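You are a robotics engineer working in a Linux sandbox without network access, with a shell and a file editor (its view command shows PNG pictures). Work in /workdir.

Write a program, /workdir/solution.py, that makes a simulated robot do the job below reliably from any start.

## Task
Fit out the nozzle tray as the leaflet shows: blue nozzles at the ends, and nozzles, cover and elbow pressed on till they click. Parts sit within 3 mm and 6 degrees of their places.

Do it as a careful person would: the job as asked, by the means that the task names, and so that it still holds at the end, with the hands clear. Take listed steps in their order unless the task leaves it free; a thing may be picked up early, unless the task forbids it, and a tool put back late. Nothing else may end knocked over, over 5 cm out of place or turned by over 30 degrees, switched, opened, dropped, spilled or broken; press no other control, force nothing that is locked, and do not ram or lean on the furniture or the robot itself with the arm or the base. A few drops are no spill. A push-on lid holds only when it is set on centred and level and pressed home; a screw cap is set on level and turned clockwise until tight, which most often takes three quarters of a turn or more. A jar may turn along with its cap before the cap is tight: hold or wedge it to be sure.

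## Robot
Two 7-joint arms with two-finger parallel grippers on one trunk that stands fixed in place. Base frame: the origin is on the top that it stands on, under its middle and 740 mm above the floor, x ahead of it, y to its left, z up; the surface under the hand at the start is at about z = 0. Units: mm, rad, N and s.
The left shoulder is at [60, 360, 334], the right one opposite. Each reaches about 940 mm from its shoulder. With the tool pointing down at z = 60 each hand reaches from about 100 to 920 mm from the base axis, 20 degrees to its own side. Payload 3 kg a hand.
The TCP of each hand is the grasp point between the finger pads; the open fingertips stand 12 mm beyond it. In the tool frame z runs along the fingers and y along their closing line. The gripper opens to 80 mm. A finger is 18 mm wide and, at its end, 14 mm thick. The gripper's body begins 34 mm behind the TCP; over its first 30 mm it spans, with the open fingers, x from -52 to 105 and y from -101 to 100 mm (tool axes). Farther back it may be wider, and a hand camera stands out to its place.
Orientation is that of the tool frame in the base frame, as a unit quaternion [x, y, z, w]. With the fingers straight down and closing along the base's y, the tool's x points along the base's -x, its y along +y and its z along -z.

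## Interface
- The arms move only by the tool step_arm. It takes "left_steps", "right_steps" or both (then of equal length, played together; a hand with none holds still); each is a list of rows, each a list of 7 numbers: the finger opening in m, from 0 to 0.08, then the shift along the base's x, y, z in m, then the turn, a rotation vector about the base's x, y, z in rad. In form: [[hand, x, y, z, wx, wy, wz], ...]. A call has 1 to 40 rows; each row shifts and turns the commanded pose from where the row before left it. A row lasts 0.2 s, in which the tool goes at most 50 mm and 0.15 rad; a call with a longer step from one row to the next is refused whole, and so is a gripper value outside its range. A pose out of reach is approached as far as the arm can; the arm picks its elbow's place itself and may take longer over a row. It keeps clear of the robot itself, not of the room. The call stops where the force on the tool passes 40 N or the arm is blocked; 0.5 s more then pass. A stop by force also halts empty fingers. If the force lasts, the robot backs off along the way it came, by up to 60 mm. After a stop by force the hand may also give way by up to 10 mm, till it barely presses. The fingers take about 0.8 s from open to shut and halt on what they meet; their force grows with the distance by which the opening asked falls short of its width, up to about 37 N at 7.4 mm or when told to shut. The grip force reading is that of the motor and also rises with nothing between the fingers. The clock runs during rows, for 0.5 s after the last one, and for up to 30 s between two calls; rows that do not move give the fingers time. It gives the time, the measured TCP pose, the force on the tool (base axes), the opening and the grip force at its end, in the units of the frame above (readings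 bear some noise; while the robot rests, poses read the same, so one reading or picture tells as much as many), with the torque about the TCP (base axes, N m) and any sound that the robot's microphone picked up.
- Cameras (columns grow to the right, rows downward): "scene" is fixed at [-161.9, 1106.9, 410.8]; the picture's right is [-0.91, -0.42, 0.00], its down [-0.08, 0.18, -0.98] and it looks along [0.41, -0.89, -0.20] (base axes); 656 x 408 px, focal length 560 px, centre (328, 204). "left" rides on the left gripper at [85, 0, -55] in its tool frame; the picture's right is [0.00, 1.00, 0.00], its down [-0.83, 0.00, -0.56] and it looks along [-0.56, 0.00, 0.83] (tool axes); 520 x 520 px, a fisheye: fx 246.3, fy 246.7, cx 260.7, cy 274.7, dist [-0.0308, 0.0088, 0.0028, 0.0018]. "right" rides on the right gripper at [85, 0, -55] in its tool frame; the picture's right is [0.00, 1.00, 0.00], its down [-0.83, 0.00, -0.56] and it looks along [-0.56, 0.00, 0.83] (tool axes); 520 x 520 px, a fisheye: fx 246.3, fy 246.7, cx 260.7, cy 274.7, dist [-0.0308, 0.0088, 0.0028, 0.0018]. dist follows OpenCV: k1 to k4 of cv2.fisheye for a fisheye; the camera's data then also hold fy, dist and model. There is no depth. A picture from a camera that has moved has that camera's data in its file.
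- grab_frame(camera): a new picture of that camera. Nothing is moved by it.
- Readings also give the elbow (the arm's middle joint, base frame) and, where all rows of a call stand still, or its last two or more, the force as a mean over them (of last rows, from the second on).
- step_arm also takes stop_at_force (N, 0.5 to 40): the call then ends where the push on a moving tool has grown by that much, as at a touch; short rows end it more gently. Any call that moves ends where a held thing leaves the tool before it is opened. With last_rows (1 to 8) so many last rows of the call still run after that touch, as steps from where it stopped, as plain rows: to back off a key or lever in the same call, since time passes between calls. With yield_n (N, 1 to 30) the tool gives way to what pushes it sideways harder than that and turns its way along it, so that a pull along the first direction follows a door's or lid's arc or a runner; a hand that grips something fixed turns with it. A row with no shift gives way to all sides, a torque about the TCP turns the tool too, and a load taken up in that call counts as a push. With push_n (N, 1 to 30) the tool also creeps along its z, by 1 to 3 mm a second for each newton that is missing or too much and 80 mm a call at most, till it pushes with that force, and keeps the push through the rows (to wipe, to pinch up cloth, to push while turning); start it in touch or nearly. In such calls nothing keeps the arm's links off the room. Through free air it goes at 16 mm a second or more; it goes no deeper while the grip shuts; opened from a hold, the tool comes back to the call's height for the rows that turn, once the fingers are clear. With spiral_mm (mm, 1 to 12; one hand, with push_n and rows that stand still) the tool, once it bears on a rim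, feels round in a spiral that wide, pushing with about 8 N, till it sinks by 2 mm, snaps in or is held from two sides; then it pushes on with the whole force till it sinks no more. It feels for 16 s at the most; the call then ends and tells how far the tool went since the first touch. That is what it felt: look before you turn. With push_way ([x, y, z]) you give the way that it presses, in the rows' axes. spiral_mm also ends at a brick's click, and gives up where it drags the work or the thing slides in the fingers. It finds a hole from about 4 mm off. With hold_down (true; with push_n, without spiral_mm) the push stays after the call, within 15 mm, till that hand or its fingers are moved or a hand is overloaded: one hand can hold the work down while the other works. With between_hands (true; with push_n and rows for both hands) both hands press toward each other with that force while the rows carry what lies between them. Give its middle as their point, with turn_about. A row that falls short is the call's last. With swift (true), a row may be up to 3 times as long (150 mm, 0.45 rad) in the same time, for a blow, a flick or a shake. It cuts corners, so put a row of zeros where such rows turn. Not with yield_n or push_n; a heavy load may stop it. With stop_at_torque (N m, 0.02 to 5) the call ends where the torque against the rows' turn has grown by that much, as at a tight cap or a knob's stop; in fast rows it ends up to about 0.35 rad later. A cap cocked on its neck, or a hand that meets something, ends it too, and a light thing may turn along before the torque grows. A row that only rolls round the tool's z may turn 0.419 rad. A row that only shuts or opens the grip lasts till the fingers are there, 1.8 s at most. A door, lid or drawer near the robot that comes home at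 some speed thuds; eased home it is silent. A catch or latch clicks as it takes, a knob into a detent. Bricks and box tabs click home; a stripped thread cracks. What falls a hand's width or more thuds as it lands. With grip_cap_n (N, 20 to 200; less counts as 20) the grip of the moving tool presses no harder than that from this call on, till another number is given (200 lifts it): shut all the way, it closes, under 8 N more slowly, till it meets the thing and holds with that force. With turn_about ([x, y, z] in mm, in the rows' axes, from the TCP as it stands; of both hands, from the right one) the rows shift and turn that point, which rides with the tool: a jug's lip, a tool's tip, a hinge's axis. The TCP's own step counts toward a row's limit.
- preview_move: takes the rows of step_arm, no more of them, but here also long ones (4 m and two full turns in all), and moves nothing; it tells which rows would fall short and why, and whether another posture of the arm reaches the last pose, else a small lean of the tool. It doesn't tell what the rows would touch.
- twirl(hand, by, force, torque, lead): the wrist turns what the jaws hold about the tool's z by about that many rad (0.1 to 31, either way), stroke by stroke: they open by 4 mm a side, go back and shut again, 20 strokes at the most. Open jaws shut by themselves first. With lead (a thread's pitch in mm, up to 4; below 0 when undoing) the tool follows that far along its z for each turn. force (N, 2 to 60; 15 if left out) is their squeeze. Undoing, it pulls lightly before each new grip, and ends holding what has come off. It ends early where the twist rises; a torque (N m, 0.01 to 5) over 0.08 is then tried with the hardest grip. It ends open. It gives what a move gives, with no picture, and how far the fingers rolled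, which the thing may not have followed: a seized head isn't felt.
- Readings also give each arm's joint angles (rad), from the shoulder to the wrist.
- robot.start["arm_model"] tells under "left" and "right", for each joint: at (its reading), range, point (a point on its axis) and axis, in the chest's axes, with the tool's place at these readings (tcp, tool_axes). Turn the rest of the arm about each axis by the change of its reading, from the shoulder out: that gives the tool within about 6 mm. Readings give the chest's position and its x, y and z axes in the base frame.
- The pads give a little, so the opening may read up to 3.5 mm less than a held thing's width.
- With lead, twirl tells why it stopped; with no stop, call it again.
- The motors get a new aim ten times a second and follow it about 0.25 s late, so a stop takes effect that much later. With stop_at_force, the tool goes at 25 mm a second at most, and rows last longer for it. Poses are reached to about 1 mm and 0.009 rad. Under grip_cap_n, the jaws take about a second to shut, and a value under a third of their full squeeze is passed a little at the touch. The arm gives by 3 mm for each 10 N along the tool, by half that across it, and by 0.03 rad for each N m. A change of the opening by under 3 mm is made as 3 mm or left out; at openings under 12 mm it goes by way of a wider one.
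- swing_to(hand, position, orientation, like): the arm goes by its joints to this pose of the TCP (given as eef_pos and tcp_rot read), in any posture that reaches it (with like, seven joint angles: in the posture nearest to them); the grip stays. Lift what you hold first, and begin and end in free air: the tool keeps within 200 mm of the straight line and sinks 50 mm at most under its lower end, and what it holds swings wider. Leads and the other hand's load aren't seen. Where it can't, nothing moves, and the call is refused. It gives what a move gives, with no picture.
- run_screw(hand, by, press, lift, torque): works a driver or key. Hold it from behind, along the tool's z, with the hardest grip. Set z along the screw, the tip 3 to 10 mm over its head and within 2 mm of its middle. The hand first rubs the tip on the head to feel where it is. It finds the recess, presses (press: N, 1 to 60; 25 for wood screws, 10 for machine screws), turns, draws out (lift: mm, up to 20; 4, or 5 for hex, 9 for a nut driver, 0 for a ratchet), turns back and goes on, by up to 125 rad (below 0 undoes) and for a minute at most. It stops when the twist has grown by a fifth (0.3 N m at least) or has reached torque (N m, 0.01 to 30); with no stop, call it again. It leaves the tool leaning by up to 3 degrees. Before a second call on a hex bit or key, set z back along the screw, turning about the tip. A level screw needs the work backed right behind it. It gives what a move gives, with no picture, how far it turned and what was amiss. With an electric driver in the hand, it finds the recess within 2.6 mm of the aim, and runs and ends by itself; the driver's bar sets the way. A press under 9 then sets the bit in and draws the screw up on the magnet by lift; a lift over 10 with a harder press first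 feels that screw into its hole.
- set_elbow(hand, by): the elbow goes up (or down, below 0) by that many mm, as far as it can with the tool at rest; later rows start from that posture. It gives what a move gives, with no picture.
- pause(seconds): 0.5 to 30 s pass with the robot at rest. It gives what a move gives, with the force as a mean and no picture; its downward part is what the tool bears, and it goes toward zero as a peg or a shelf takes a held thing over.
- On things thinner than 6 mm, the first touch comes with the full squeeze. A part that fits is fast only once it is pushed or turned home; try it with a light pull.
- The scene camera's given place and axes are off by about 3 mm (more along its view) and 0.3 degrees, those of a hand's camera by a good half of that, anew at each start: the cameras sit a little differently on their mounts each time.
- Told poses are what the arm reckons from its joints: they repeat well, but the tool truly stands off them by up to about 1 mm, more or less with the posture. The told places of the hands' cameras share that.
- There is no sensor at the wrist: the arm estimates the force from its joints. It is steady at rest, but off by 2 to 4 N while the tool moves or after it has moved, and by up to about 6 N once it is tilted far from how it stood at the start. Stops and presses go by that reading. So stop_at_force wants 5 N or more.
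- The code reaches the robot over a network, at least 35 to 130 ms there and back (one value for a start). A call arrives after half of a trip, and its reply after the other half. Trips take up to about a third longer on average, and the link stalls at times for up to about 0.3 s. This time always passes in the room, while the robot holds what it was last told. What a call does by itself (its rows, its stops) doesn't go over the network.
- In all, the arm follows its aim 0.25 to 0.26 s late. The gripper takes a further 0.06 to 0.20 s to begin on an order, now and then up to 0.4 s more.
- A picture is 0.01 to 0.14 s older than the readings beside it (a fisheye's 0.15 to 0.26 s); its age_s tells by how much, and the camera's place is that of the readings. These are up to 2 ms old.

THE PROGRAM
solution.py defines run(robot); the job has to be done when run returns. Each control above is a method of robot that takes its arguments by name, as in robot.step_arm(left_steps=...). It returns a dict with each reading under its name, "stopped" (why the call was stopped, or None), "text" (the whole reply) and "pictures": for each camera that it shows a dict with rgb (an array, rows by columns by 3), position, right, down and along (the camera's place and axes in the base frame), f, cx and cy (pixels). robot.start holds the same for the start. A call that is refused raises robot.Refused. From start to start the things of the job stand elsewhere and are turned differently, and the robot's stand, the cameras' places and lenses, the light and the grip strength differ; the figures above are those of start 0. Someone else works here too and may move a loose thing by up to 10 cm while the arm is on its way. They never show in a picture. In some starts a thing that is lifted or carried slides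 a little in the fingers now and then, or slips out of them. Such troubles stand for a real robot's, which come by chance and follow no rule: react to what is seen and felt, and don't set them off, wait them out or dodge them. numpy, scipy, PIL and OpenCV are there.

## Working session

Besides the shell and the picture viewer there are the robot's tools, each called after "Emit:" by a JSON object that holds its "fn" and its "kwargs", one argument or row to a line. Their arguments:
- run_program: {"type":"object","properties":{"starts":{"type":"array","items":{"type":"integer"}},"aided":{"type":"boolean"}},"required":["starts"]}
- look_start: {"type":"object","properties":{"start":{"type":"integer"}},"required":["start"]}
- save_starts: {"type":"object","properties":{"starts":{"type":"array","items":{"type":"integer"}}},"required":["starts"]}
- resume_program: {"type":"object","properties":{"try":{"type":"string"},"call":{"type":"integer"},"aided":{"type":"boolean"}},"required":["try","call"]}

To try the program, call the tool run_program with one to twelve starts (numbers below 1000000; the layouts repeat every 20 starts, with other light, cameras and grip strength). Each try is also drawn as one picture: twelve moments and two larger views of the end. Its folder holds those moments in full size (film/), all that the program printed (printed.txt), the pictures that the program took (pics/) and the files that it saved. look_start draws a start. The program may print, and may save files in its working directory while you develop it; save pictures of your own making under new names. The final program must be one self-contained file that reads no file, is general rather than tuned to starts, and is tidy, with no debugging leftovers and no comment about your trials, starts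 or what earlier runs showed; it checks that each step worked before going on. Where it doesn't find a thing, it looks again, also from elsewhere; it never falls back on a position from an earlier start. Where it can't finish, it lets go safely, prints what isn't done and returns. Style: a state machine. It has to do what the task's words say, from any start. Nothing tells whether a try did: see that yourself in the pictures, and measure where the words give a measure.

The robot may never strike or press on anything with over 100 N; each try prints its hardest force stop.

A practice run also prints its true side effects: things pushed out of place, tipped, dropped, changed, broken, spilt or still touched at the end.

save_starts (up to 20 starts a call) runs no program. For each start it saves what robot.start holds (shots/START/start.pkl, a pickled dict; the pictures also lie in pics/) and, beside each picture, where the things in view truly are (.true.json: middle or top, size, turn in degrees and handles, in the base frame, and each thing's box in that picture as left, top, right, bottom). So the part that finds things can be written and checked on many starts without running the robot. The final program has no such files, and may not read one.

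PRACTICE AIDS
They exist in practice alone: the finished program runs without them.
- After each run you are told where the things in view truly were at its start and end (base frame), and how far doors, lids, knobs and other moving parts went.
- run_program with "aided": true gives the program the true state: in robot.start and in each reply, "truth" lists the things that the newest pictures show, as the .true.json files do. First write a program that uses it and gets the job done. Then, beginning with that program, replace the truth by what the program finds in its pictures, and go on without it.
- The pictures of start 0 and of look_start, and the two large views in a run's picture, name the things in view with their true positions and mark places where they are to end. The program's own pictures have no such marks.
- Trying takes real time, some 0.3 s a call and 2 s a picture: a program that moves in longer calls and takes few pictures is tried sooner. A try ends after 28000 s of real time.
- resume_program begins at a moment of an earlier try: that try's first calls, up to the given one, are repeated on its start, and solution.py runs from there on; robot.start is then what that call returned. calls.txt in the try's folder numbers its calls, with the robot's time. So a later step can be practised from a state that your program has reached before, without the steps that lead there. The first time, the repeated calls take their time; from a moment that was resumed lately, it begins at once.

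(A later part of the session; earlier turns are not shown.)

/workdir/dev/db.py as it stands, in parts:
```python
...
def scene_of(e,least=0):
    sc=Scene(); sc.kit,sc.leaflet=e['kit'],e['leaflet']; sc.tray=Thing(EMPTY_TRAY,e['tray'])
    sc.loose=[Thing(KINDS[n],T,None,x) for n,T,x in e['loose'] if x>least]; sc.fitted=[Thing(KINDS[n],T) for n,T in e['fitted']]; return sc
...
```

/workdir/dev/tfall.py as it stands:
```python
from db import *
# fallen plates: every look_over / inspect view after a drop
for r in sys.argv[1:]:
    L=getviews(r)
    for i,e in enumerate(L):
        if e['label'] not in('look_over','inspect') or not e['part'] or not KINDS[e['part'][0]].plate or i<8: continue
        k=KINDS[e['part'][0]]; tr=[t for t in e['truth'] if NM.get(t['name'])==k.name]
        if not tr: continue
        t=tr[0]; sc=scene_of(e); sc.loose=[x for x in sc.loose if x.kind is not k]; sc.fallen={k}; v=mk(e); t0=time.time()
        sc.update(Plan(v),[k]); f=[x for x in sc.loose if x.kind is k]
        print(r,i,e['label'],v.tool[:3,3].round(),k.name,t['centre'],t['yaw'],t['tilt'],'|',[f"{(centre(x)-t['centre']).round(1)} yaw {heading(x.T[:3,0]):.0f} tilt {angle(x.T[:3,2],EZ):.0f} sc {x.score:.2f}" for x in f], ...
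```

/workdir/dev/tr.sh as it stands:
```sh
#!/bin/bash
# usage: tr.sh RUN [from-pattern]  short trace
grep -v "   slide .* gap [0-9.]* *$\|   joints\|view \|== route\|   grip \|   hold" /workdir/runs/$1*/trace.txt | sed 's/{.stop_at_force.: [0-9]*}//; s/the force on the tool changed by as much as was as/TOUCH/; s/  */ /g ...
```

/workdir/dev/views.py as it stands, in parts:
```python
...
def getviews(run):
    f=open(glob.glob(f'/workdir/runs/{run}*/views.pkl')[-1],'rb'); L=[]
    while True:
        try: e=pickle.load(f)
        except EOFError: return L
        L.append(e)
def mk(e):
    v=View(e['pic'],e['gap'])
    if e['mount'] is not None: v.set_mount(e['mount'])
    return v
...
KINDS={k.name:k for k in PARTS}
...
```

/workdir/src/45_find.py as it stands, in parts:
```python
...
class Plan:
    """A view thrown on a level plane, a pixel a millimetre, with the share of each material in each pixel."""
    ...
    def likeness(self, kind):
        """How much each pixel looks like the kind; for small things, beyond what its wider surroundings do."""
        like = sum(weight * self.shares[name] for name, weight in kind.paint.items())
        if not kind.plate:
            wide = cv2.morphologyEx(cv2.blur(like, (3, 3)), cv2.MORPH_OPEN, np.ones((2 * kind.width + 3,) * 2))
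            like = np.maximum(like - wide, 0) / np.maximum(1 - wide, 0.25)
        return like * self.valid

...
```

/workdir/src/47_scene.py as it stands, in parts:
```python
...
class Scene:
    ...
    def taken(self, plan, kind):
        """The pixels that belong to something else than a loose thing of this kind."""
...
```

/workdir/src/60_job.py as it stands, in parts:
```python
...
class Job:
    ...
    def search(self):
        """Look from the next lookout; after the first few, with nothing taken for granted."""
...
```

```bash
cd /workdir; for s in 32 39; do echo "--- $s"; dev/tr.sh 052_start$s | grep -v "== choose\|== search" | awk '/INJECT/{f=1} f' | uniq | cut -c1-150 | head -60; done; cd dev; python tfall.py 052_start32 052_start34 052_start35 052_start39 | cut -c5-150
```

```text
--- 32
 INJECT drop liner [297. -28. 122.]
 !! Trouble the left arm was halted: injected drop
== recover [liner] t=58.8 call=21
 part [313.1 -24.7 53. ] up=True sc=0.80 grip left cost 0.2 w13.6 o26 at [317.5 -24.9 70. ] yaw -107 lean 14 room 4.0 cpu 0.0
== inspect [liner] t=69.6 call=26
 fit inspect liner sup 0.92 at [314.2 -26.9 53.1] d [0.7 -2.1 -1.4] ERR [0.8 0.2 -0.1] tilt 14.9/15 yaw 163.0/163.0
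 part [313.8 -26.9 51.7] up=True sc=0.92 grip left cost 0.2 w13.6 o26 at [318.3 -26.7 68.6] yaw -106 lean 15 room 4.0 cpu 6.9
== approach [liner] t=87.1 call=29
 fit approach liner sup 0.92 at [314.2 -27. 53.2] d [0. -0.1 0.1] ERR [0.8 0.1 -0. ] tilt 14.8/15 yaw 163.1/163.0
== pick [liner] t=95.5 call=31
 feel left at [319.1 -27. 69.1] goal [318.3 -26.9 68.7] F [-0.2, 1.5, 2.3] gap 25.6 
== present [liner] t=102.7 call=35
 fit find_in_hand liner sup 0.87 at [216.3 -111.3 103. ] d [0.5 0. -2.4] ERR [0.1 -0.3 -0. ] tilt 1.9/2 yaw 87.6/88.0
 fit find_in_hand liner sup 0.87 at [216.2 -111.3 103. ] d [-0. -0. -0.] ERR [0. -0.3 -0. ] tilt 1.8/2 yaw 87.6/88.0
 fit find_seat nozzle tray sup 0.82 at [250.4 -109.9 -0.9] d [-0.3 -0.1 -0.9] ERR [0.4 0.1 -0.9] tilt 0.1/0 yaw -89.8/-90.0
 INJECT drop liner [251. -110. 114.]
 !! Trouble the left arm was halted: injected drop
== recover [liner] t=110.4 call=40
 part [313.9 -27. 51.8] up=True sc=0.92 grip left cost 0.2 w13.6 o26 at [318.3 -26.9 68.7] yaw -106 lean 15 room 8.6 cpu 0.0
 swing left [-0.7 -0.9 1.4 2.3 0.9 1.3 0.2] -> [0.8 -0.1 0.1 2.4 0. 0.9 0.8] err [0. 0. -0.3]
 part [313.9 -27. 51.8] up=True sc=0.92 grip left cost 0.2 w13.6 o26 at [318.3 -26.9 68.7] yaw -106 lean 15 room 8.6 cpu 0.0
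 part [249. -128.3 0.4] up=True sc=0.74 grip left cost 34.3 w13.6 o26 at [249. -128.4 17.8] yaw 180 lean 0 room -7.8 cpu 0.1
== inspect [liner] t=157.3 call=55
 fit inspect liner sup 0.00 at [249. -128.4 1.8] d [0. 0. 0.] ERR [-1.1 -18.8 -32.2] tilt 4.2/0 yaw 89.8/90.0
 !! Trouble it is not where it was seen
== recover [liner] t=176.7 call=58
 part [249. -128.3 0.4] up=True sc=0.74 grip left cost 34.3 w13.6 o26 at [249. -128.4 17.8] yaw 180 lean 0 room -7.8 cpu 0.0
 part [251.9 -111.3 10.2] up=True sc=0.80 grip left cost 37.8 w13.6 o26 at [257.1 -110.9 26.9] yaw -180 lean 17 room -9.0 cpu 0.1
== inspect [liner] t=202.5 call=66
 fit inspect liner sup 0.00 at [252.3 -111.2 11.6] d [0. 0. 0.] ERR [4.1 -1.1 -22.7] tilt 17.4/0 yaw 90.4/90.0
 !! Trouble it is not where it was seen
== recover [liner] t=215.8 call=68
 part [251.9 -111.3 10.2] up=True sc=0.80 grip left cost 37.8 w13.6 o26 at [257.1 -110.9 26.9] yaw -180 lean 17 room -9.0 cpu 0.0
 part [249.1 -128. 0.6] up=True sc=0.71 grip left cost 35.1 w13.6 o26 at [249. -128.1 18.1] yaw 180 lean 0 room -8.1 cpu 0.1
== inspect [liner] t=256.2 call=81
 fit inspect liner sup 0.00 at [249. -128.1 2.1] d [0. 0. 0.] ERR [-1. -18.5 -31.9] tilt 3.7/0 yaw 89.7/90.0
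 !! Trouble it is not where it was seen
== recover [liner] t=275.1 call=84
 part [249.1 -128. 0.6] up=True sc=0.71 grip left cost 35.1 w13.6 o26 at [249. -128.1 18.1] yaw 180 lean 0 room -8.1 cpu 0.0
 part [249.9 -127.4 1.2] up=True sc=0.71 grip left cost 36.7 w13.6 o26 at [249.8 -127.5 18.6] yaw 180 lean 0 room -8.6 cpu 0.1
== inspect [liner] t=319.5 call=97
 fit inspect liner sup 0.00 at [249.8 -127.5 2.6] d [0. 0. 0.] ERR [-0.2 -17.9 -31.4] tilt 3.6/0 yaw 89.5/90.0
 !! Trouble it is not where it was seen
== recover [liner] t=338.4 call=100
 part [249.9 -127.4 1.2] up=True sc=0.71 grip left cost 36.7 w13.6 o26 at [249.8 -127.5 18.6] yaw 180 lean 0 room -8.6 cpu 0.0
 swing left [-0.6 -0.5 1.7 2.1 0.6 1.1 1.3] -> [1.1 0.1 0.1 2.1 -0. 0.9 1.8] err [-0.1 0.5 0.1]
 part [249.9 -127.4 1.2] up=True sc=0.71 grip left cost 36.7 w13.6 o26 at [249.8 -127.5 18.6] yaw 180 lean 0 room -8.6 cpu 0.0
 swing left [0.5 -0.7 -1.2 2.4 -0.7 1.1 -0.2] -> [-0.8 -0.2 0. 2.5 -0. 0.9 -0.8] err [0.3 0.1 0. ]
 part [249.9 -127.4 1.2] up=True sc=0.71 grip left cost 36.7 w13.6 o26 at [249.8 -127.5 18.6] yaw 180 lean 0 room -8.6 cpu 0.0
== finish [liner] t=523.6 call=155
END 528.5 ['liner', 'cover']
--- 39
 INJECT drop liner [314. -11. 122.]
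 !! Trouble the left arm was halted: injected drop
== recover [liner] t=58.5 call=21
 part [314.7 -9.7 53. ] up=True sc=0.81 grip left cost 0.2 w13.6 o26 at [318.4 -9.6 70.1] yaw -87 lean 12 room 4.0 cpu 0.0
== inspect [liner] t=69.3 call=26
 part [315.2 -10.7 52.6] up=True sc=0.82 grip left cost 0.2 w13.6 o26 at [318.8 -10.4 69.7] yaw -87 lean 12 room 4.0 cpu 6.7
== approach [liner] t=83.3 call=29
 fit approach liner sup 0.90 at [315.2 -10.9 54.7] d [-0.3 0.8 0.7] ERR [0.5 -0.8 -0.4] tilt 12.1/12 yaw 2.9/-177.0
== pick [liner] t=91.6 call=31
 feel left at [319. -10.4 71.4] goal [318.6 -10.8 70.4] F [0.7, -0.4, 0.0] gap 25.2 
== present [liner] t=98.7 call=35
 fit find_in_hand liner sup 0.83 at [215.7 -109.7 105.1] d [-0.2 0.1 -0.3] ERR [0.7 -0.7 -0.9] tilt 0.4/0 yaw -89.7/90.0
 fit find_in_hand liner sup 0.83 at [215.7 -109.7 105.1] d [-0. 0. -0.] ERR [0.7 -0.6 -0.9] tilt 0.4/0 yaw -89.6/90.0
 fit find_seat nozzle tray sup 0.71 at [251.1 -110. -1.3] d [-0.4 -0.2 -1.3] ERR [1. -0. -1.3] tilt 0.1/0 yaw -89.9/-90.0
 INJECT drop liner [252. -110. 113.]
 !! Trouble the left arm was halted: injected drop
== recover [liner] t=107.3 call=40
 part [314.9 -10.9 53.3] up=True sc=0.82 grip left cost 0.2 w13.6 o26 at [318.6 -10.8 70.4] yaw -87 lean 12 room 9.9 cpu 0.0
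 swing left [-0.7 -0.8 1.4 2.3 0.9 1.2 0.2] -> [0.8 -0.1 0. 2.4 0. 0.9 0.8] err [-0. 0. -0.3]
 part [314.9 -10.9 53.3] up=True sc=0.82 grip left cost 0.2 w13.6 o26 at [318.6 -10.8 70.4] yaw -87 lean 12 room 9.9 cpu 0.0
 part [248. -129.4 -0.5] up=True sc=0.73 grip left cost 33.4 w13.6 o26 at [248. -129.5 17. ] yaw 180 lean 0 room -7.5 cpu 0.1
== inspect [liner] t=156.8 call=55
 fit inspect liner sup 0.00 at [248. -129.5 1. ] d [0. 0. 0.] ERR [-2. -21. -33.] tilt 4.4/0 yaw 89.7/90.0
 !! Trouble it is not where it was seen
== recover [liner] t=176.5 call=58
 part [248. -129.4 -0.5] up=True sc=0.73 grip left cost 33.4 w13.6 o26 at [248. -129.5 17. ] yaw 180 lean 0 room -7.5 cpu 0.0
 part [258.8 -105.5 10.8] up=True sc=0.80 grip left cost 37.7 w13.6 o26 at [253.2 -106.3 27.4] yaw 180 lean 19 room -9.0 cpu 0.1
== inspect [liner] t=191.2 call=63
 fit inspect liner sup 0.50 at [256.7 -105.8 12.4] d [-1.6 -0.2 0.1] ERR [4.8 2.9 -22. ] tilt 19.3/0 yaw 90.8/90.0
 !! Trouble it is not where it was seen
== recover [liner] t=210.8 call=66
 part [258.8 -105.5 10.8] up=True sc=0.80 grip left cost 37.7 w13.6 o26 at [253.2 -106.3 27.4] yaw 180 lean 19 room -9.0 cpu 0.0
 part [248.9 -128.9 0.6] up=True sc=0.73 grip left cost 35.1 w13.6 o26 at [248.9 -129. 18.1] yaw 180 lean 0 room -8.1 cpu 0.1
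== inspect [liner] t=261.2 call=79
 fit inspect liner sup 0.00 at [248.9 -129. 2.1] d [0. 0. 0.] ERR [-1.2 -20.4 -31.9] tilt 3.6/0 yaw 89.6/90.0
 !! Trouble it is not where it was seen
== recover [liner] t=280.5 call=82
 part [248.9 -128.9 0.6] up=True sc=0.73 grip left cost 35.1 w13.6 o26 at [248.9 -129. 18.1] yaw 180 lean 0 room -8.1 cpu 0.0
 part [249.5 -128.7 2. ] up=True sc=0.69 grip left cost 36.6 w13.6 o26 at [249.5 -128.8 19.4] yaw 180 lean 0 room -8.6 cpu 0.1
== inspect [liner] t=328.4 call=95
 fit inspect liner sup 0.00 at [249.5 -128.8 3.4] d [0. 0. 0.] ERR [-0.5 -20. -30.6] tilt 2.5/0 yaw 89.9/90.0
 !! Trouble it is not where it was seen
== recover [liner] t=348.4 call=98
 part [249.5 -128.7 2. ] up=True sc=0.69 grip left cost 36.6 w13.6 o26 at [249.5 -128.8 19.4] yaw 180 lean 0 room -8.6 cpu 0.0
 part [249. -128.8 1.8] up=True sc=0.73 grip left cost 36.9 w13.6 o26 at [249. -128.9 19.3] yaw -180 lean 0 room -8.7 cpu 0.1
== inspect [liner] t=402.3 call=111
 fit inspect liner sup 0.00 at [249. -128.9 3.3] d [0. 0. 0.] ERR [-1. -20.2 -30.7] tilt 2.9/0 yaw 90.0/90.0
 !! Trouble it is not where it was seen
== recover [liner] t=422.2 call=114
 part [249. -128.8 1.8] up=True sc=0.73 grip left cost 36.9 w13.6 o26 at [249. -128.9 19.3] yaw -180 lean 0 room -8.7 cpu 0.0
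 part [258.7 -105.4 10.9] up=True sc=0.80 grip left cost 37.4 w13.6 o26 at [253.1 -106. 27.4] yaw 180 lean 19 room -8.9 cpu 0.1
== inspect [liner] t=436.7 call=119
 fit inspect liner sup 0.80 at [255.8 -105.2 12.5] d [-2.5 0.3 0.2] ERR [3.7 3.6 -21.9] tilt 19.6/0 yaw 90.1/90.0
 part [256.2 -105.1 11.1] up=True sc=0.80 grip left cost 38.7 w13.6 o26 at [250.4 -105.7 27.6] yaw -0 lean 20 room -9.0 cpu 0.4
== make_room [liner] t=456.9 call=122
 part [256.2 -105.1 11.1] up=True sc=0.80 grip left cost 38.7 w13.6 o26 at [250.4 -105.7 27.6] yaw -0 lean 20 room -9.0 cpu 0.0
== approach [liner] t=456.9 call=122
 fit approach liner sup 0.00 at [257.7 -101.2 12.5] d [0. 0. 0.] ERR [5.7 7.6 -21.9] tilt 19.6/0 yaw 90.1/90.0
 !! Trouble it is not under the hand
== recover [liner] t=463.4 call=124
start32 8 look_over [356. -27. 229.] liner [315.0, -27.0, 59.0] 163.0 15 | ['[-0.   2.2  1.3] yaw 163 tilt 14 sc 0.80'] 5.0s
start32 9 inspect [296. -82. 104.] liner [315.0, -27.0, 59.0] 163.0 15 | [] 5.5s
start32 12 look_over [ 310. -110.  229.] liner [250.0, -110.0, 40.0] 90.0 0 | [] 4.8s
start32 13 look_over [380.   0. 230.] liner [250.0, -110.0, 40.0] 90.0 0 | [] 0.8s
start32 14 look_over [379. 249. 230.] liner [250.0, -110.0, 40.0] 90.0 0 | [] 0.3s
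start32 15 look_over [ 380. -250.  230.] liner [250.0, -110.0, 40.0] 90.0 0 | ['[ -1.1 -18.8 -32.2] yaw 90 tilt 4 sc 0.74'] 5.1s
start32 16 inspect [198. -97. 105.] liner [250.0, -110.0, 40.0] 90.0 0 | [] 0.1s
start32 17 look_over [ 309. -129.  229.] liner [250.0, -110.0, 40.0] 90.0 0 | [] 1.0s
start32 18 look_over [379.  -1. 230.] liner [250.0, -110.0, 40.0] 90.0 0 | ['[  4.1  -1.1 -22.7] yaw 90 tilt 17 sc 0.80'] 4.8s
start32 19 inspect [ 191. -110.  105.] liner [250.0, -110.0, 40.0] 90.0 0 | [] 0.1s
start32 20 look_over [ 312. -111.  230.] liner [250.0, -110.0, 40.0] 90.0 0 | [] 1.2s
start32 21 look_over [380.   0. 229.] liner [250.0, -110.0, 40.0] 90.0 0 | [] 0.9s
start32 22 look_over [380. 250. 229.] liner [250.0, -110.0, 40.0] 90.0 0 | [] 0.3s
start32 23 look_over [ 379. -250.  229.] liner [250.0, -110.0, 40.0] 90.0 0 | ['[ -1.  -18.5 -31.9] yaw 90 tilt 4 sc 0.71'] 5.0s
start32 24 inspect [197. -98. 104.] liner [250.0, -110.0, 40.0] 90.0 0 | [] 0.1s
start32 25 look_over [ 309. -128.  229.] liner [250.0, -110.0, 40.0] 90.0 0 | [] 4.9s
start32 26 look_over [379.  -0. 230.] liner [250.0, -110.0, 40.0] 90.0 0 | [] 0.9s
start32 27 look_over [379. 251. 229.] liner [250.0, -110.0, 40.0] 90.0 0 | [] 0.3s
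start32 28 look_over [ 380. -250.  230.] liner [250.0, -110.0, 40.0] 90.0 0 | ['[ -0.2 -17.9 -31.4] yaw 90 tilt 4 sc 0.71'] 4.9s
start32 29 inspect [197. -97. 104.] liner [250.0, -110.0, 40.0] 90.0 0 | [] 0.1s
start32 30 look_over [ 310. -127.  229.] liner [250.0, -110.0, 40.0] 90.0 0 | [] 4.9s
start32 31 look_over [380.   0. 231.] liner [250.0, -110.0, 40.0] 90.0 0 | [] 0.9s
start32 32 look_over [380. 250. 230.] liner [250.0, -110.0, 40.0] 90.0 0 | [] 0.3s
start32 33 look_over [ 380. -250.  230.] liner [250.0, -110.0, 40.0] 90.0 0 | [] 5.0s
start32 34 look_over [379. 480. 230.] liner [250.0, -110.0, 40.0] 90.0 0 | [] 0.3s
start32 35 look_over [ 380. -480.  230.] liner [250.0, -110.0, 40.0] 90.0 0 | [] 0.3s
start32 36 look_over [520. 130. 230.] liner [250.0, -110.0, 40.0] 90.0 0 | [] 0.3s
start32 37 look_over [ 520. -130.  230.] liner [250.0, -110.0, 40.0] 90.0 0 | [] 0.3s
start32 38 look_over [519. 400. 230.] liner [250.0, -110.0, 40.0] 90.0 0 | [] 0.3s
start32 39 look_over [ 520. -399.  230.] liner [250.0, -110.0, 40.0] 90.0 0 | [] 0.3s
start32 40 look_over [200.   0. 230.] liner [250.0, -110.0, 40.0] 90.0 0 | [] 3.5s
start32 41 look_over [248. 170. 231.] liner [250.0, -110.0, 40.0] 90.0 0 | [] 5.1s
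start32 42 look_over [ 247. -170.  231.] liner [250.0, -110.0, 40.0] 90.0 0 | [] 0.3s
start32 43 look_over [209. 646. 232.] liner [250.0, -110.0, 40.0] 90.0 0 | [] 0.3s
start32 44 look_over [ 210. -646.  229.] liner [250.0, -110.0, 40.0] 90.0 0 | [] 0.3s
start32 45 look_over [420. 681. 231.] liner [250.0, -110.0, 40.0] 90.0 0 | [] 0.3s
start32 46 look_over [ 420. -680.  230.] liner [250.0, -110.0, 40.0] 90.0 0 | [] 0.3s
start34 8 look_over [341.  57. 230.] liner [281.0, 57.0, 68.0] 152.0 2 | ['[-0.1  0.1 -0.9] yaw 152 tilt 2 sc 0.88'] 0.9s
start34 9 inspect [252.   4. 104.] liner [281.0, 57.0, 68.0] 152.0 2 | [] 5.3s
start34 11 look_over [292.   6. 229.] liner [231.0, 7.0, 68.0] 105.0 0 | ['[-0.4  0.2 -0. ] yaw 105 tilt 1 sc 0.82'] 5.3s
start34 12 inspect [173.  -8. 105.] liner [231.0, 7.0, 68.0] 105.0 0 | [] 5.3s
start34 14 look_over [283.  -2. 230.] liner [222.0, -1.0, 68.0] 98.0 0 | ['[1.7 1.  0.1] yaw 98 tilt 1 sc 0.84'] 4.7s
start34 15 inspect [165.  -8. 106.] liner [222.0, -1.0, 68.0] 98.0 0 | [] 5.2s
start34 21 inspect [ 506. -198.  105.] cover [440.0, -200.0, 25.0] -90.0 0 | ['[ 1.6  1.  -1.4] yaw 90 tilt 0 sc 0.87'] 0.7s
start34 23 look_over [ 374. -108.  230.] cover [316.0, -113.0, 62.0] -4.0 15 | [] 5.2s
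start34 24 look_over [379.  -0. 231.] cover [316.0, -113.0, 62.0] -4.0 15 | [] 4.9s
start34 25 look_over [380. 250. 230.] cover [316.0, -113.0, 62.0] -4.0 15 | [] 10.2s
start34 26 look_over [ 380. -250.  229.] cover [316.0, -113.0, 62.0] -4.0 15 | [] 5.1s
start34 27 look_over [379. 480. 230.] cover [316.0, -113.0, 62.0] -4.0 15 | [] 5.3s
start34 28 look_over [ 380. -480.  230.] cover [316.0, -113.0, 62.0] -4.0 15 | [] 5.2s
start34 29 look_over [520. 130. 230.] cover [316.0, -113.0, 62.0] -4.0 15 | [] 0.3s
start34 30 look_over [ 521. -129.  230.] cover [316.0, -113.0, 62.0] -4.0 15 | [] 5.0s
start34 31 look_over [520. 400. 231.] cover [316.0, -113.0, 62.0] -4.0 15 | [] 10.3s
start34 32 look_over [ 520. -399.  230.] cover [316.0, -113.0, 62.0] -4.0 15 | [] 5.5s
start34 33 look_over [200.   0. 231.] cover [316.0, -113.0, 62.0] -4.0 15 | [] 10.2s
start34 34 look_over [247. 170. 231.] cover [316.0, -113.0, 62.0] -4.0 15 | [] 0.3s
start34 35 look_over [ 247. -170.  229.] cover [316.0, -113.0, 62.0] -4.0 15 | [] 11.0s
start34 36 look_over [211. 647. 229.] cover [316.0, -113.0, 62.0] -4.0 15 | [] 11.1s
start34 37 look_over [ 209. -646.  231.] cover [316.0, -113.0, 62.0] -4.0 15 | [] 5.6s
start34 38 look_over [420. 681. 230.] cover [316.0, -113.0, 62.0] -4.0 15 | [] 5.4s
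start34 39 look_over [ 421. -680.  230.] cover [316.0, -113.0, 62.0] -4.0 15 | [] 5.6s
start35 8 look_over [320. -59. 230.] liner [263.0, -59.0, 68.0] 136.0 0 | ['[-1.7  1.2  0.7] yaw 136 tilt 1 sc 0.83'] 1.1s
start35 9 inspect [ 220. -101.  105.] liner [263.0, -59.0, 68.0] 136.0 0 | [] 5.7s
start35 11 look_over [315. -66. 229.] liner [255.0, -67.0, 68.0] 129.0 0 | ['[-1.6  0.5  0.2] yaw 129 tilt 1 sc 0.85'] 1.0s
start35 12 inspect [ 207. -104.  105.] liner [255.0, -67.0, 68.0] 129.0 0 | ['[ 0.6  1.8 -2.3] yaw 129 tilt 7 sc 0.68'] 5.7s
start35 14 look_over [298. -84. 230.] liner [245.0, -84.0, 68.0] 113.0 0 | ['[-2.2  0.6  0.5] yaw 113 tilt 1 sc 0.76'] 5.4s
start35 15 inspect [ 188. -107.  105.] liner [245.0, -84.0, 68.0] 113.0 0 | [] 5.9s
start35 21 inspect [ 379. -301.  105.] cover [440.0, -300.0, 25.0] -90.0 0 | ['[-0.3  0.6 -2.2] yaw 90 tilt 1 sc 0.86'] 0.7s
start35 24 look_over [ 309. -110.  230.] cover [250.0, -110.0, 66.0] -90.0 0 | [] 0.3s
start35 25 look_over [379.  -1. 230.] cover [250.0, -110.0, 66.0] -90.0 0 | [] 0.3s
start35 26 look_over [379. 250. 231.] cover [250.0, -110.0, 66.0] -90.0 0 | [] 5.3s
start35 27 look_over [ 380. -250.  230.] cover [250.0, -110.0, 66.0] -90.0 0 | [] 0.5s
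start35 28 look_over [380. 480. 230.] cover [250.0, -110.0, 66.0] -90.0 0 | [] 5.0s
start35 29 look_over [ 381. -480.  230.] cover [250.0, -110.0, 66.0] -90.0 0 | [] 5.6s
start35 30 look_over [521. 130. 230.] cover [250.0, -110.0, 66.0] -90.0 0 | [] 4.4s
start35 31 look_over [ 521. -129.  230.] cover [250.0, -110.0, 66.0] -90.0 0 | [] 0.3s
start35 32 look_over [521. 401. 229.] cover [250.0, -110.0, 66.0] -90.0 0 | [] 9.8s
start35 33 look_over [ 521. -400.  230.] cover [250.0, -110.0, 66.0] -90.0 0 | [] 5.2s
start35 34 look_over [200.  -0. 230.] cover [250.0, -110.0, 66.0] -90.0 0 | [] 15.8s
start35 35 look_over [247. 171. 231.] cover [250.0, -110.0, 66.0] -90.0 0 | [] 5.6s
start35 36 look_over [ 247. -170.  231.] cover [250.0, -110.0, 66.0] -90.0 0 | [] 5.5s
start35 37 look_over [211. 646. 231.] cover [250.0, -110.0, 66.0] -90.0 0 | [] 5.9s
start35 38 look_over [ 210. -646.  229.] cover [250.0, -110.0, 66.0] -90.0 0 | [] 11.0s
start35 39 look_over [420. 680. 230.] cover [250.0, -110.0, 66.0] -90.0 0 | [] 6.0s
start35 40 look_over [ 420. -680.  230.] cover [250.0, -110.0, 66.0] -90.0 0 | [] 5.9s
start39 8 look_over [373. -11. 229.] liner [316.0, -10.0, 61.0] -177.0 12 | ['[ 0.3  0.4 -0.7] yaw 3 tilt 12 sc 0.81'] 1.2s
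start39 9 inspect [318. -69. 106.] liner [316.0, -10.0, 61.0] -177.0 12 | ['[ 0.7 -0.6 -1.1] yaw 3 tilt 12 sc 0.82'] 5.6s
start39 12 look_over [ 311. -110.  230.] liner [250.0, -109.0, 40.0] 90.0 0 | [] 5.0s
start39 13 look_over [380.  -0. 230.] liner [250.0, -109.0, 40.0] 90.0 0 | [] 1.0s
start39 14 look_over [380. 251. 230.] liner [250.0, -109.0, 40.0] 90.0 0 | [] 0.3s
start39 15 look_over [ 380. -250.  229.] liner [250.0, -109.0, 40.0] 90.0 0 | ['[ -2. -21. -33.] yaw 90 tilt 4 sc 0.73'] 5.3s
start39 16 inspect [197. -99. 104.] liner [250.0, -109.0, 40.0] 90.0 0 | [] 0.1s
start39 17 look_over [ 308. -130.  230.] liner [250.0, -109.0, 40.0] 90.0 0 | ['[  6.4   3.2 -22.1] yaw 90 tilt 19 sc 0.80'] 5.1s
start39 18 inspect [ 198. -105.  104.] liner [250.0, -109.0, 40.0] 90.0 0 | [] 0.1s
start39 19 look_over [ 318. -106.  229.] liner [250.0, -109.0, 40.0] 90.0 0 | [] 5.2s
start39 20 look_over [379.  -0. 229.] liner [250.0, -109.0, 40.0] 90.0 0 | [] 5.1s
start39 21 look_over [379. 250. 230.] liner [250.0, -109.0, 40.0] 90.0 0 | [] 0.3s
start39 22 look_over [ 381. -249.  229.] liner [250.0, -109.0, 40.0] 90.0 0 | ['[ -1.2 -20.4 -31.9] yaw 90 tilt 4 sc 0.73'] 5.3s
start39 23 inspect [198. -99. 104.] liner [250.0, -109.0, 40.0] 90.0 0 | [] 0.1s
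start39 24 look_over [ 309. -129.  230.] liner [250.0, -109.0, 40.0] 90.0 0 | [] 0.9s
start39 25 look_over [379.   0. 229.] liner [250.0, -109.0, 40.0] 90.0 0 | [] 5.0s
start39 26 look_over [380. 251. 230.] liner [250.0, -109.0, 40.0] 90.0 0 | [] 0.3s
start39 27 look_over [ 380. -250.  231.] liner [250.0, -109.0, 40.0] 90.0 0 | ['[ -0.5 -20.  -30.6] yaw 90 tilt 3 sc 0.69'] 5.4s
start39 28 inspect [198. -99. 104.] liner [250.0, -109.0, 40.0] 90.0 0 | [] 0.1s
start39 29 look_over [ 309. -128.  231.] liner [250.0, -109.0, 40.0] 90.0 0 | [] 5.3s
start39 30 look_over [379.   0. 229.] liner [250.0, -109.0, 40.0] 90.0 0 | [] 5.9s
start39 31 look_over [380. 250. 229.] liner [250.0, -109.0, 40.0] 90.0 0 | [] 0.3s
start39 32 look_over [ 381. -249.  230.] liner [250.0, -109.0, 40.0] 90.0 0 | ['[ -1.  -20.2 -30.7] yaw 90 tilt 3 sc 0.73'] 5.8s
start39 33 inspect [197. -99. 104.] liner [250.0, -109.0, 40.0] 90.0 0 | [] 0.1s
start39 34 look_over [ 308. -129.  230.] liner [250.0, -109.0, 40.0] 90.0 0 | ['[  6.3   3.3 -22. ] yaw 90 tilt 19 sc 0.80'] 5.6s
start39 35 inspect [ 199. -105.  103.] liner [250.0, -109.0, 40.0] 90.0 0 | [] 0.1s
start39 37 look_over [ 316. -104.  231.] liner [250.0, -109.0, 40.0] 90.0 0 | [] 5.6s
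start39 38 look_over [380.   0. 229.] liner [250.0, -109.0, 40.0] 90.0 0 | [] 5.6s
start39 39 look_over [379. 250. 230.] liner [250.0, -109.0, 40.0] 90.0 0 | [] 0.3s
start39 40 look_over [ 380. -250.  230.] liner [250.0, -109.0, 40.0] 90.0 0 | ['[  1.2 -17.8 -26.4] yaw 91 tilt 2 sc 0.77'] 5.7s
start39 41 inspect [198. -97. 105.] liner [250.0, -109.0, 40.0] 90.0 0 | [] 0.1s
```

```bash
cd /workdir/dev; cat > tlike.py <<'EOF'
from db import *
ims=[]
for a in sys.argv[1:]:
    r,i=a.split(':'); e=getviews(r)[int(i)]; k=KINDS[e['part'][0]]; sc=scene_of(e); sc.loose=[x for x in sc.loose if x.kind is not k]; sc.fallen={k}; v=mk(e); p=Plan(v)
    like=p.likeness(k)*~sc.taken(p,k)
    im=np.vstack([(255*np.clip(p.rgb*.8,0,1)**.6).astype(np.uint8),np.dstack([(255*like).astype(np.uint8)]*3)])
    ims.append(cv2.resize(im,(400,800),interpolation=cv2.INTER_AREA))
cv2.imwrite('../v/a.png',np.hstack(ims)[...,::-1])
EOF
python tlike.py 052_start32:12 052_start34:23 052_start35:24 052_start34:12
```

```text
(no output)
```

View /workdir/v/a.png

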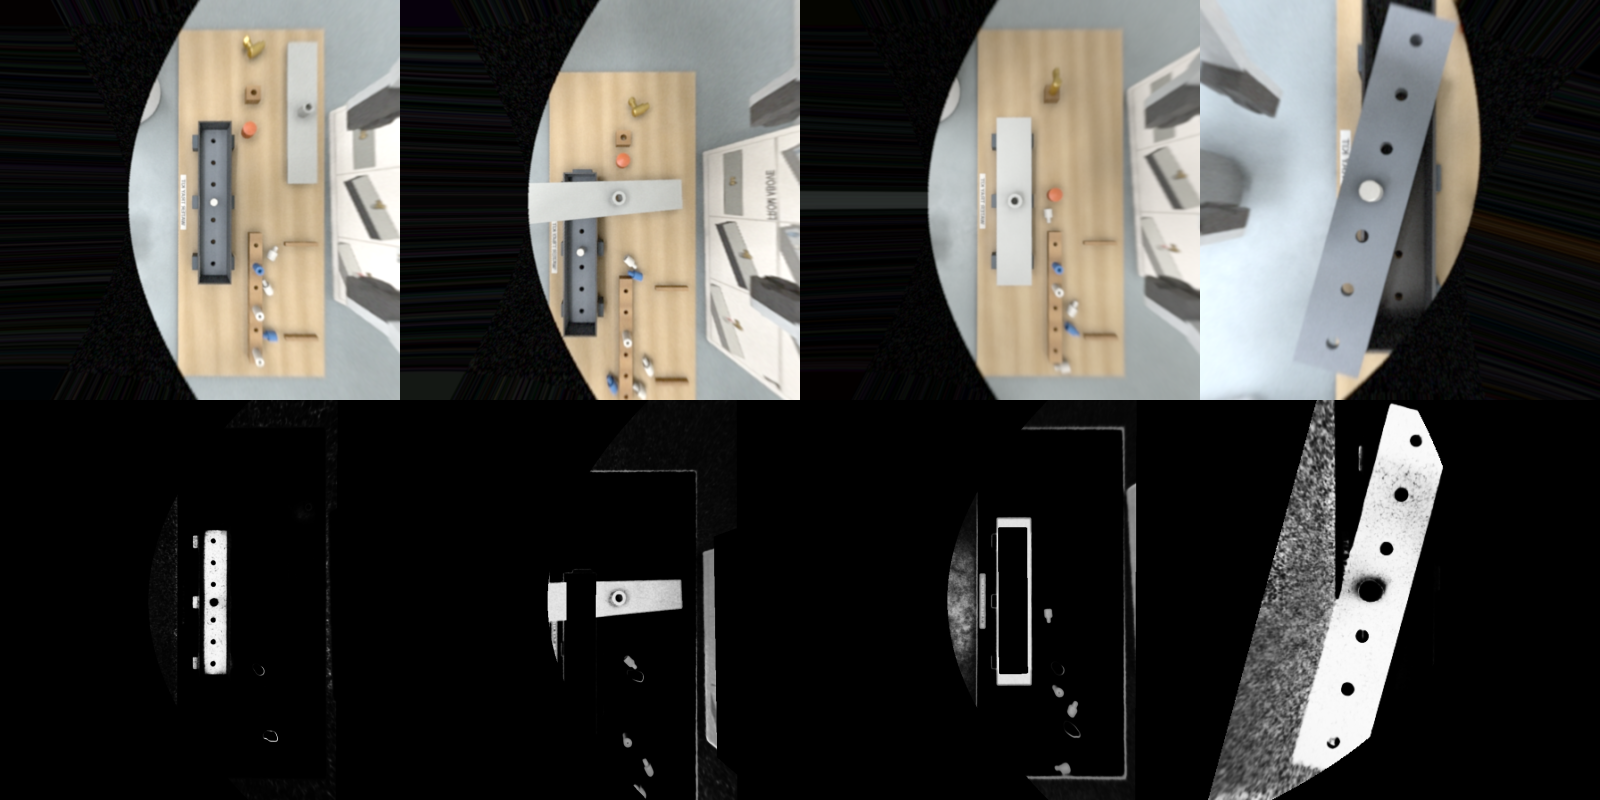

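```bash
cd /workdir; grep -l "not both heard" runs/0[45]*/printed.txt; for d in runs/04[4-9]* runs/051*; do [ -f $d/trace.txt ] && awk '/^==/{s=$2; k=$3} /(snap|click)/{print k, s, $1, $0}' $d/trace.txt; done | python3 -c "
import sys,re,collections
D=collections.defaultdict(list)
for l in sys.stdin:
    k,s,w=l.split()[:3]; m=re.search(r'F \[([^\]]*)\]',l)
    if m: D[k,s,w].append(float(m.group(1).split(',')[2]))
for k,v in sorted(D.items()): print(k,len(v),min(v),sorted(v)[len(v)//2],max(v))
"; for d in runs/04[4-9]* runs/051*; do [ -f $d/trace.txt ] && awk '/^==/{s=$2; k=$3} /^   push/{ if ($0 ~ /(snap|click)/) print k, s, prev; match($0,/F \[[^\]]*\]/); prev=substr($0,RSTART,RLENGTH)} /^   feel/{match($0,/F \[[^\]]*\]/); prev=substr($0,RSTART,RLENGTH)}' $d/trace.txt; done | python3 -c "
import sys,re,collections
D=collections.defaultdict(list)
for l in sys.stdin:
    k,s=l.split()[:2]; m=re.search(r'F \[([^\]]*)\]',l)
    if m: D[k,s].append(float(m.group(1).split(',')[2]))
print('force before the click')
for k,v in sorted(D.items()): print(k,len(v),min(v),sorted(v)[len(v)//2],max(v))
"
```

```text
runs/047_start23/printed.txt
('[blue', 'push_home', 'follow2') 4 14.9 18.7 19.4
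('[blue', 'push_home', 'push') 26 10.4 16.7 21.1
('[cover]', 'push_home', 'follow2') 1 19.6 19.6 19.6
('[cover]', 'push_home', 'push') 13 13.2 19.7 23.8
('[elbow]', 'push_home', 'follow2') 1 14.7 14.7 14.7
('[elbow]', 'push_home', 'push') 11 16.7 20.2 23.7
('[white', 'push_home', 'follow2') 10 10.3 14.2 22.0
('[white', 'push_home', 'push') 52 11.7 15.8 22.8
force before the click
('[blue', 'push_home') 26 9.5 16.2 20.6
('[cover]', 'push_home') 13 10.3 16.3 19.9
('[elbow]', 'push_home') 11 13.6 17.2 21.1
('[white', 'push_home') 52 11.3 16.3 22.1
```

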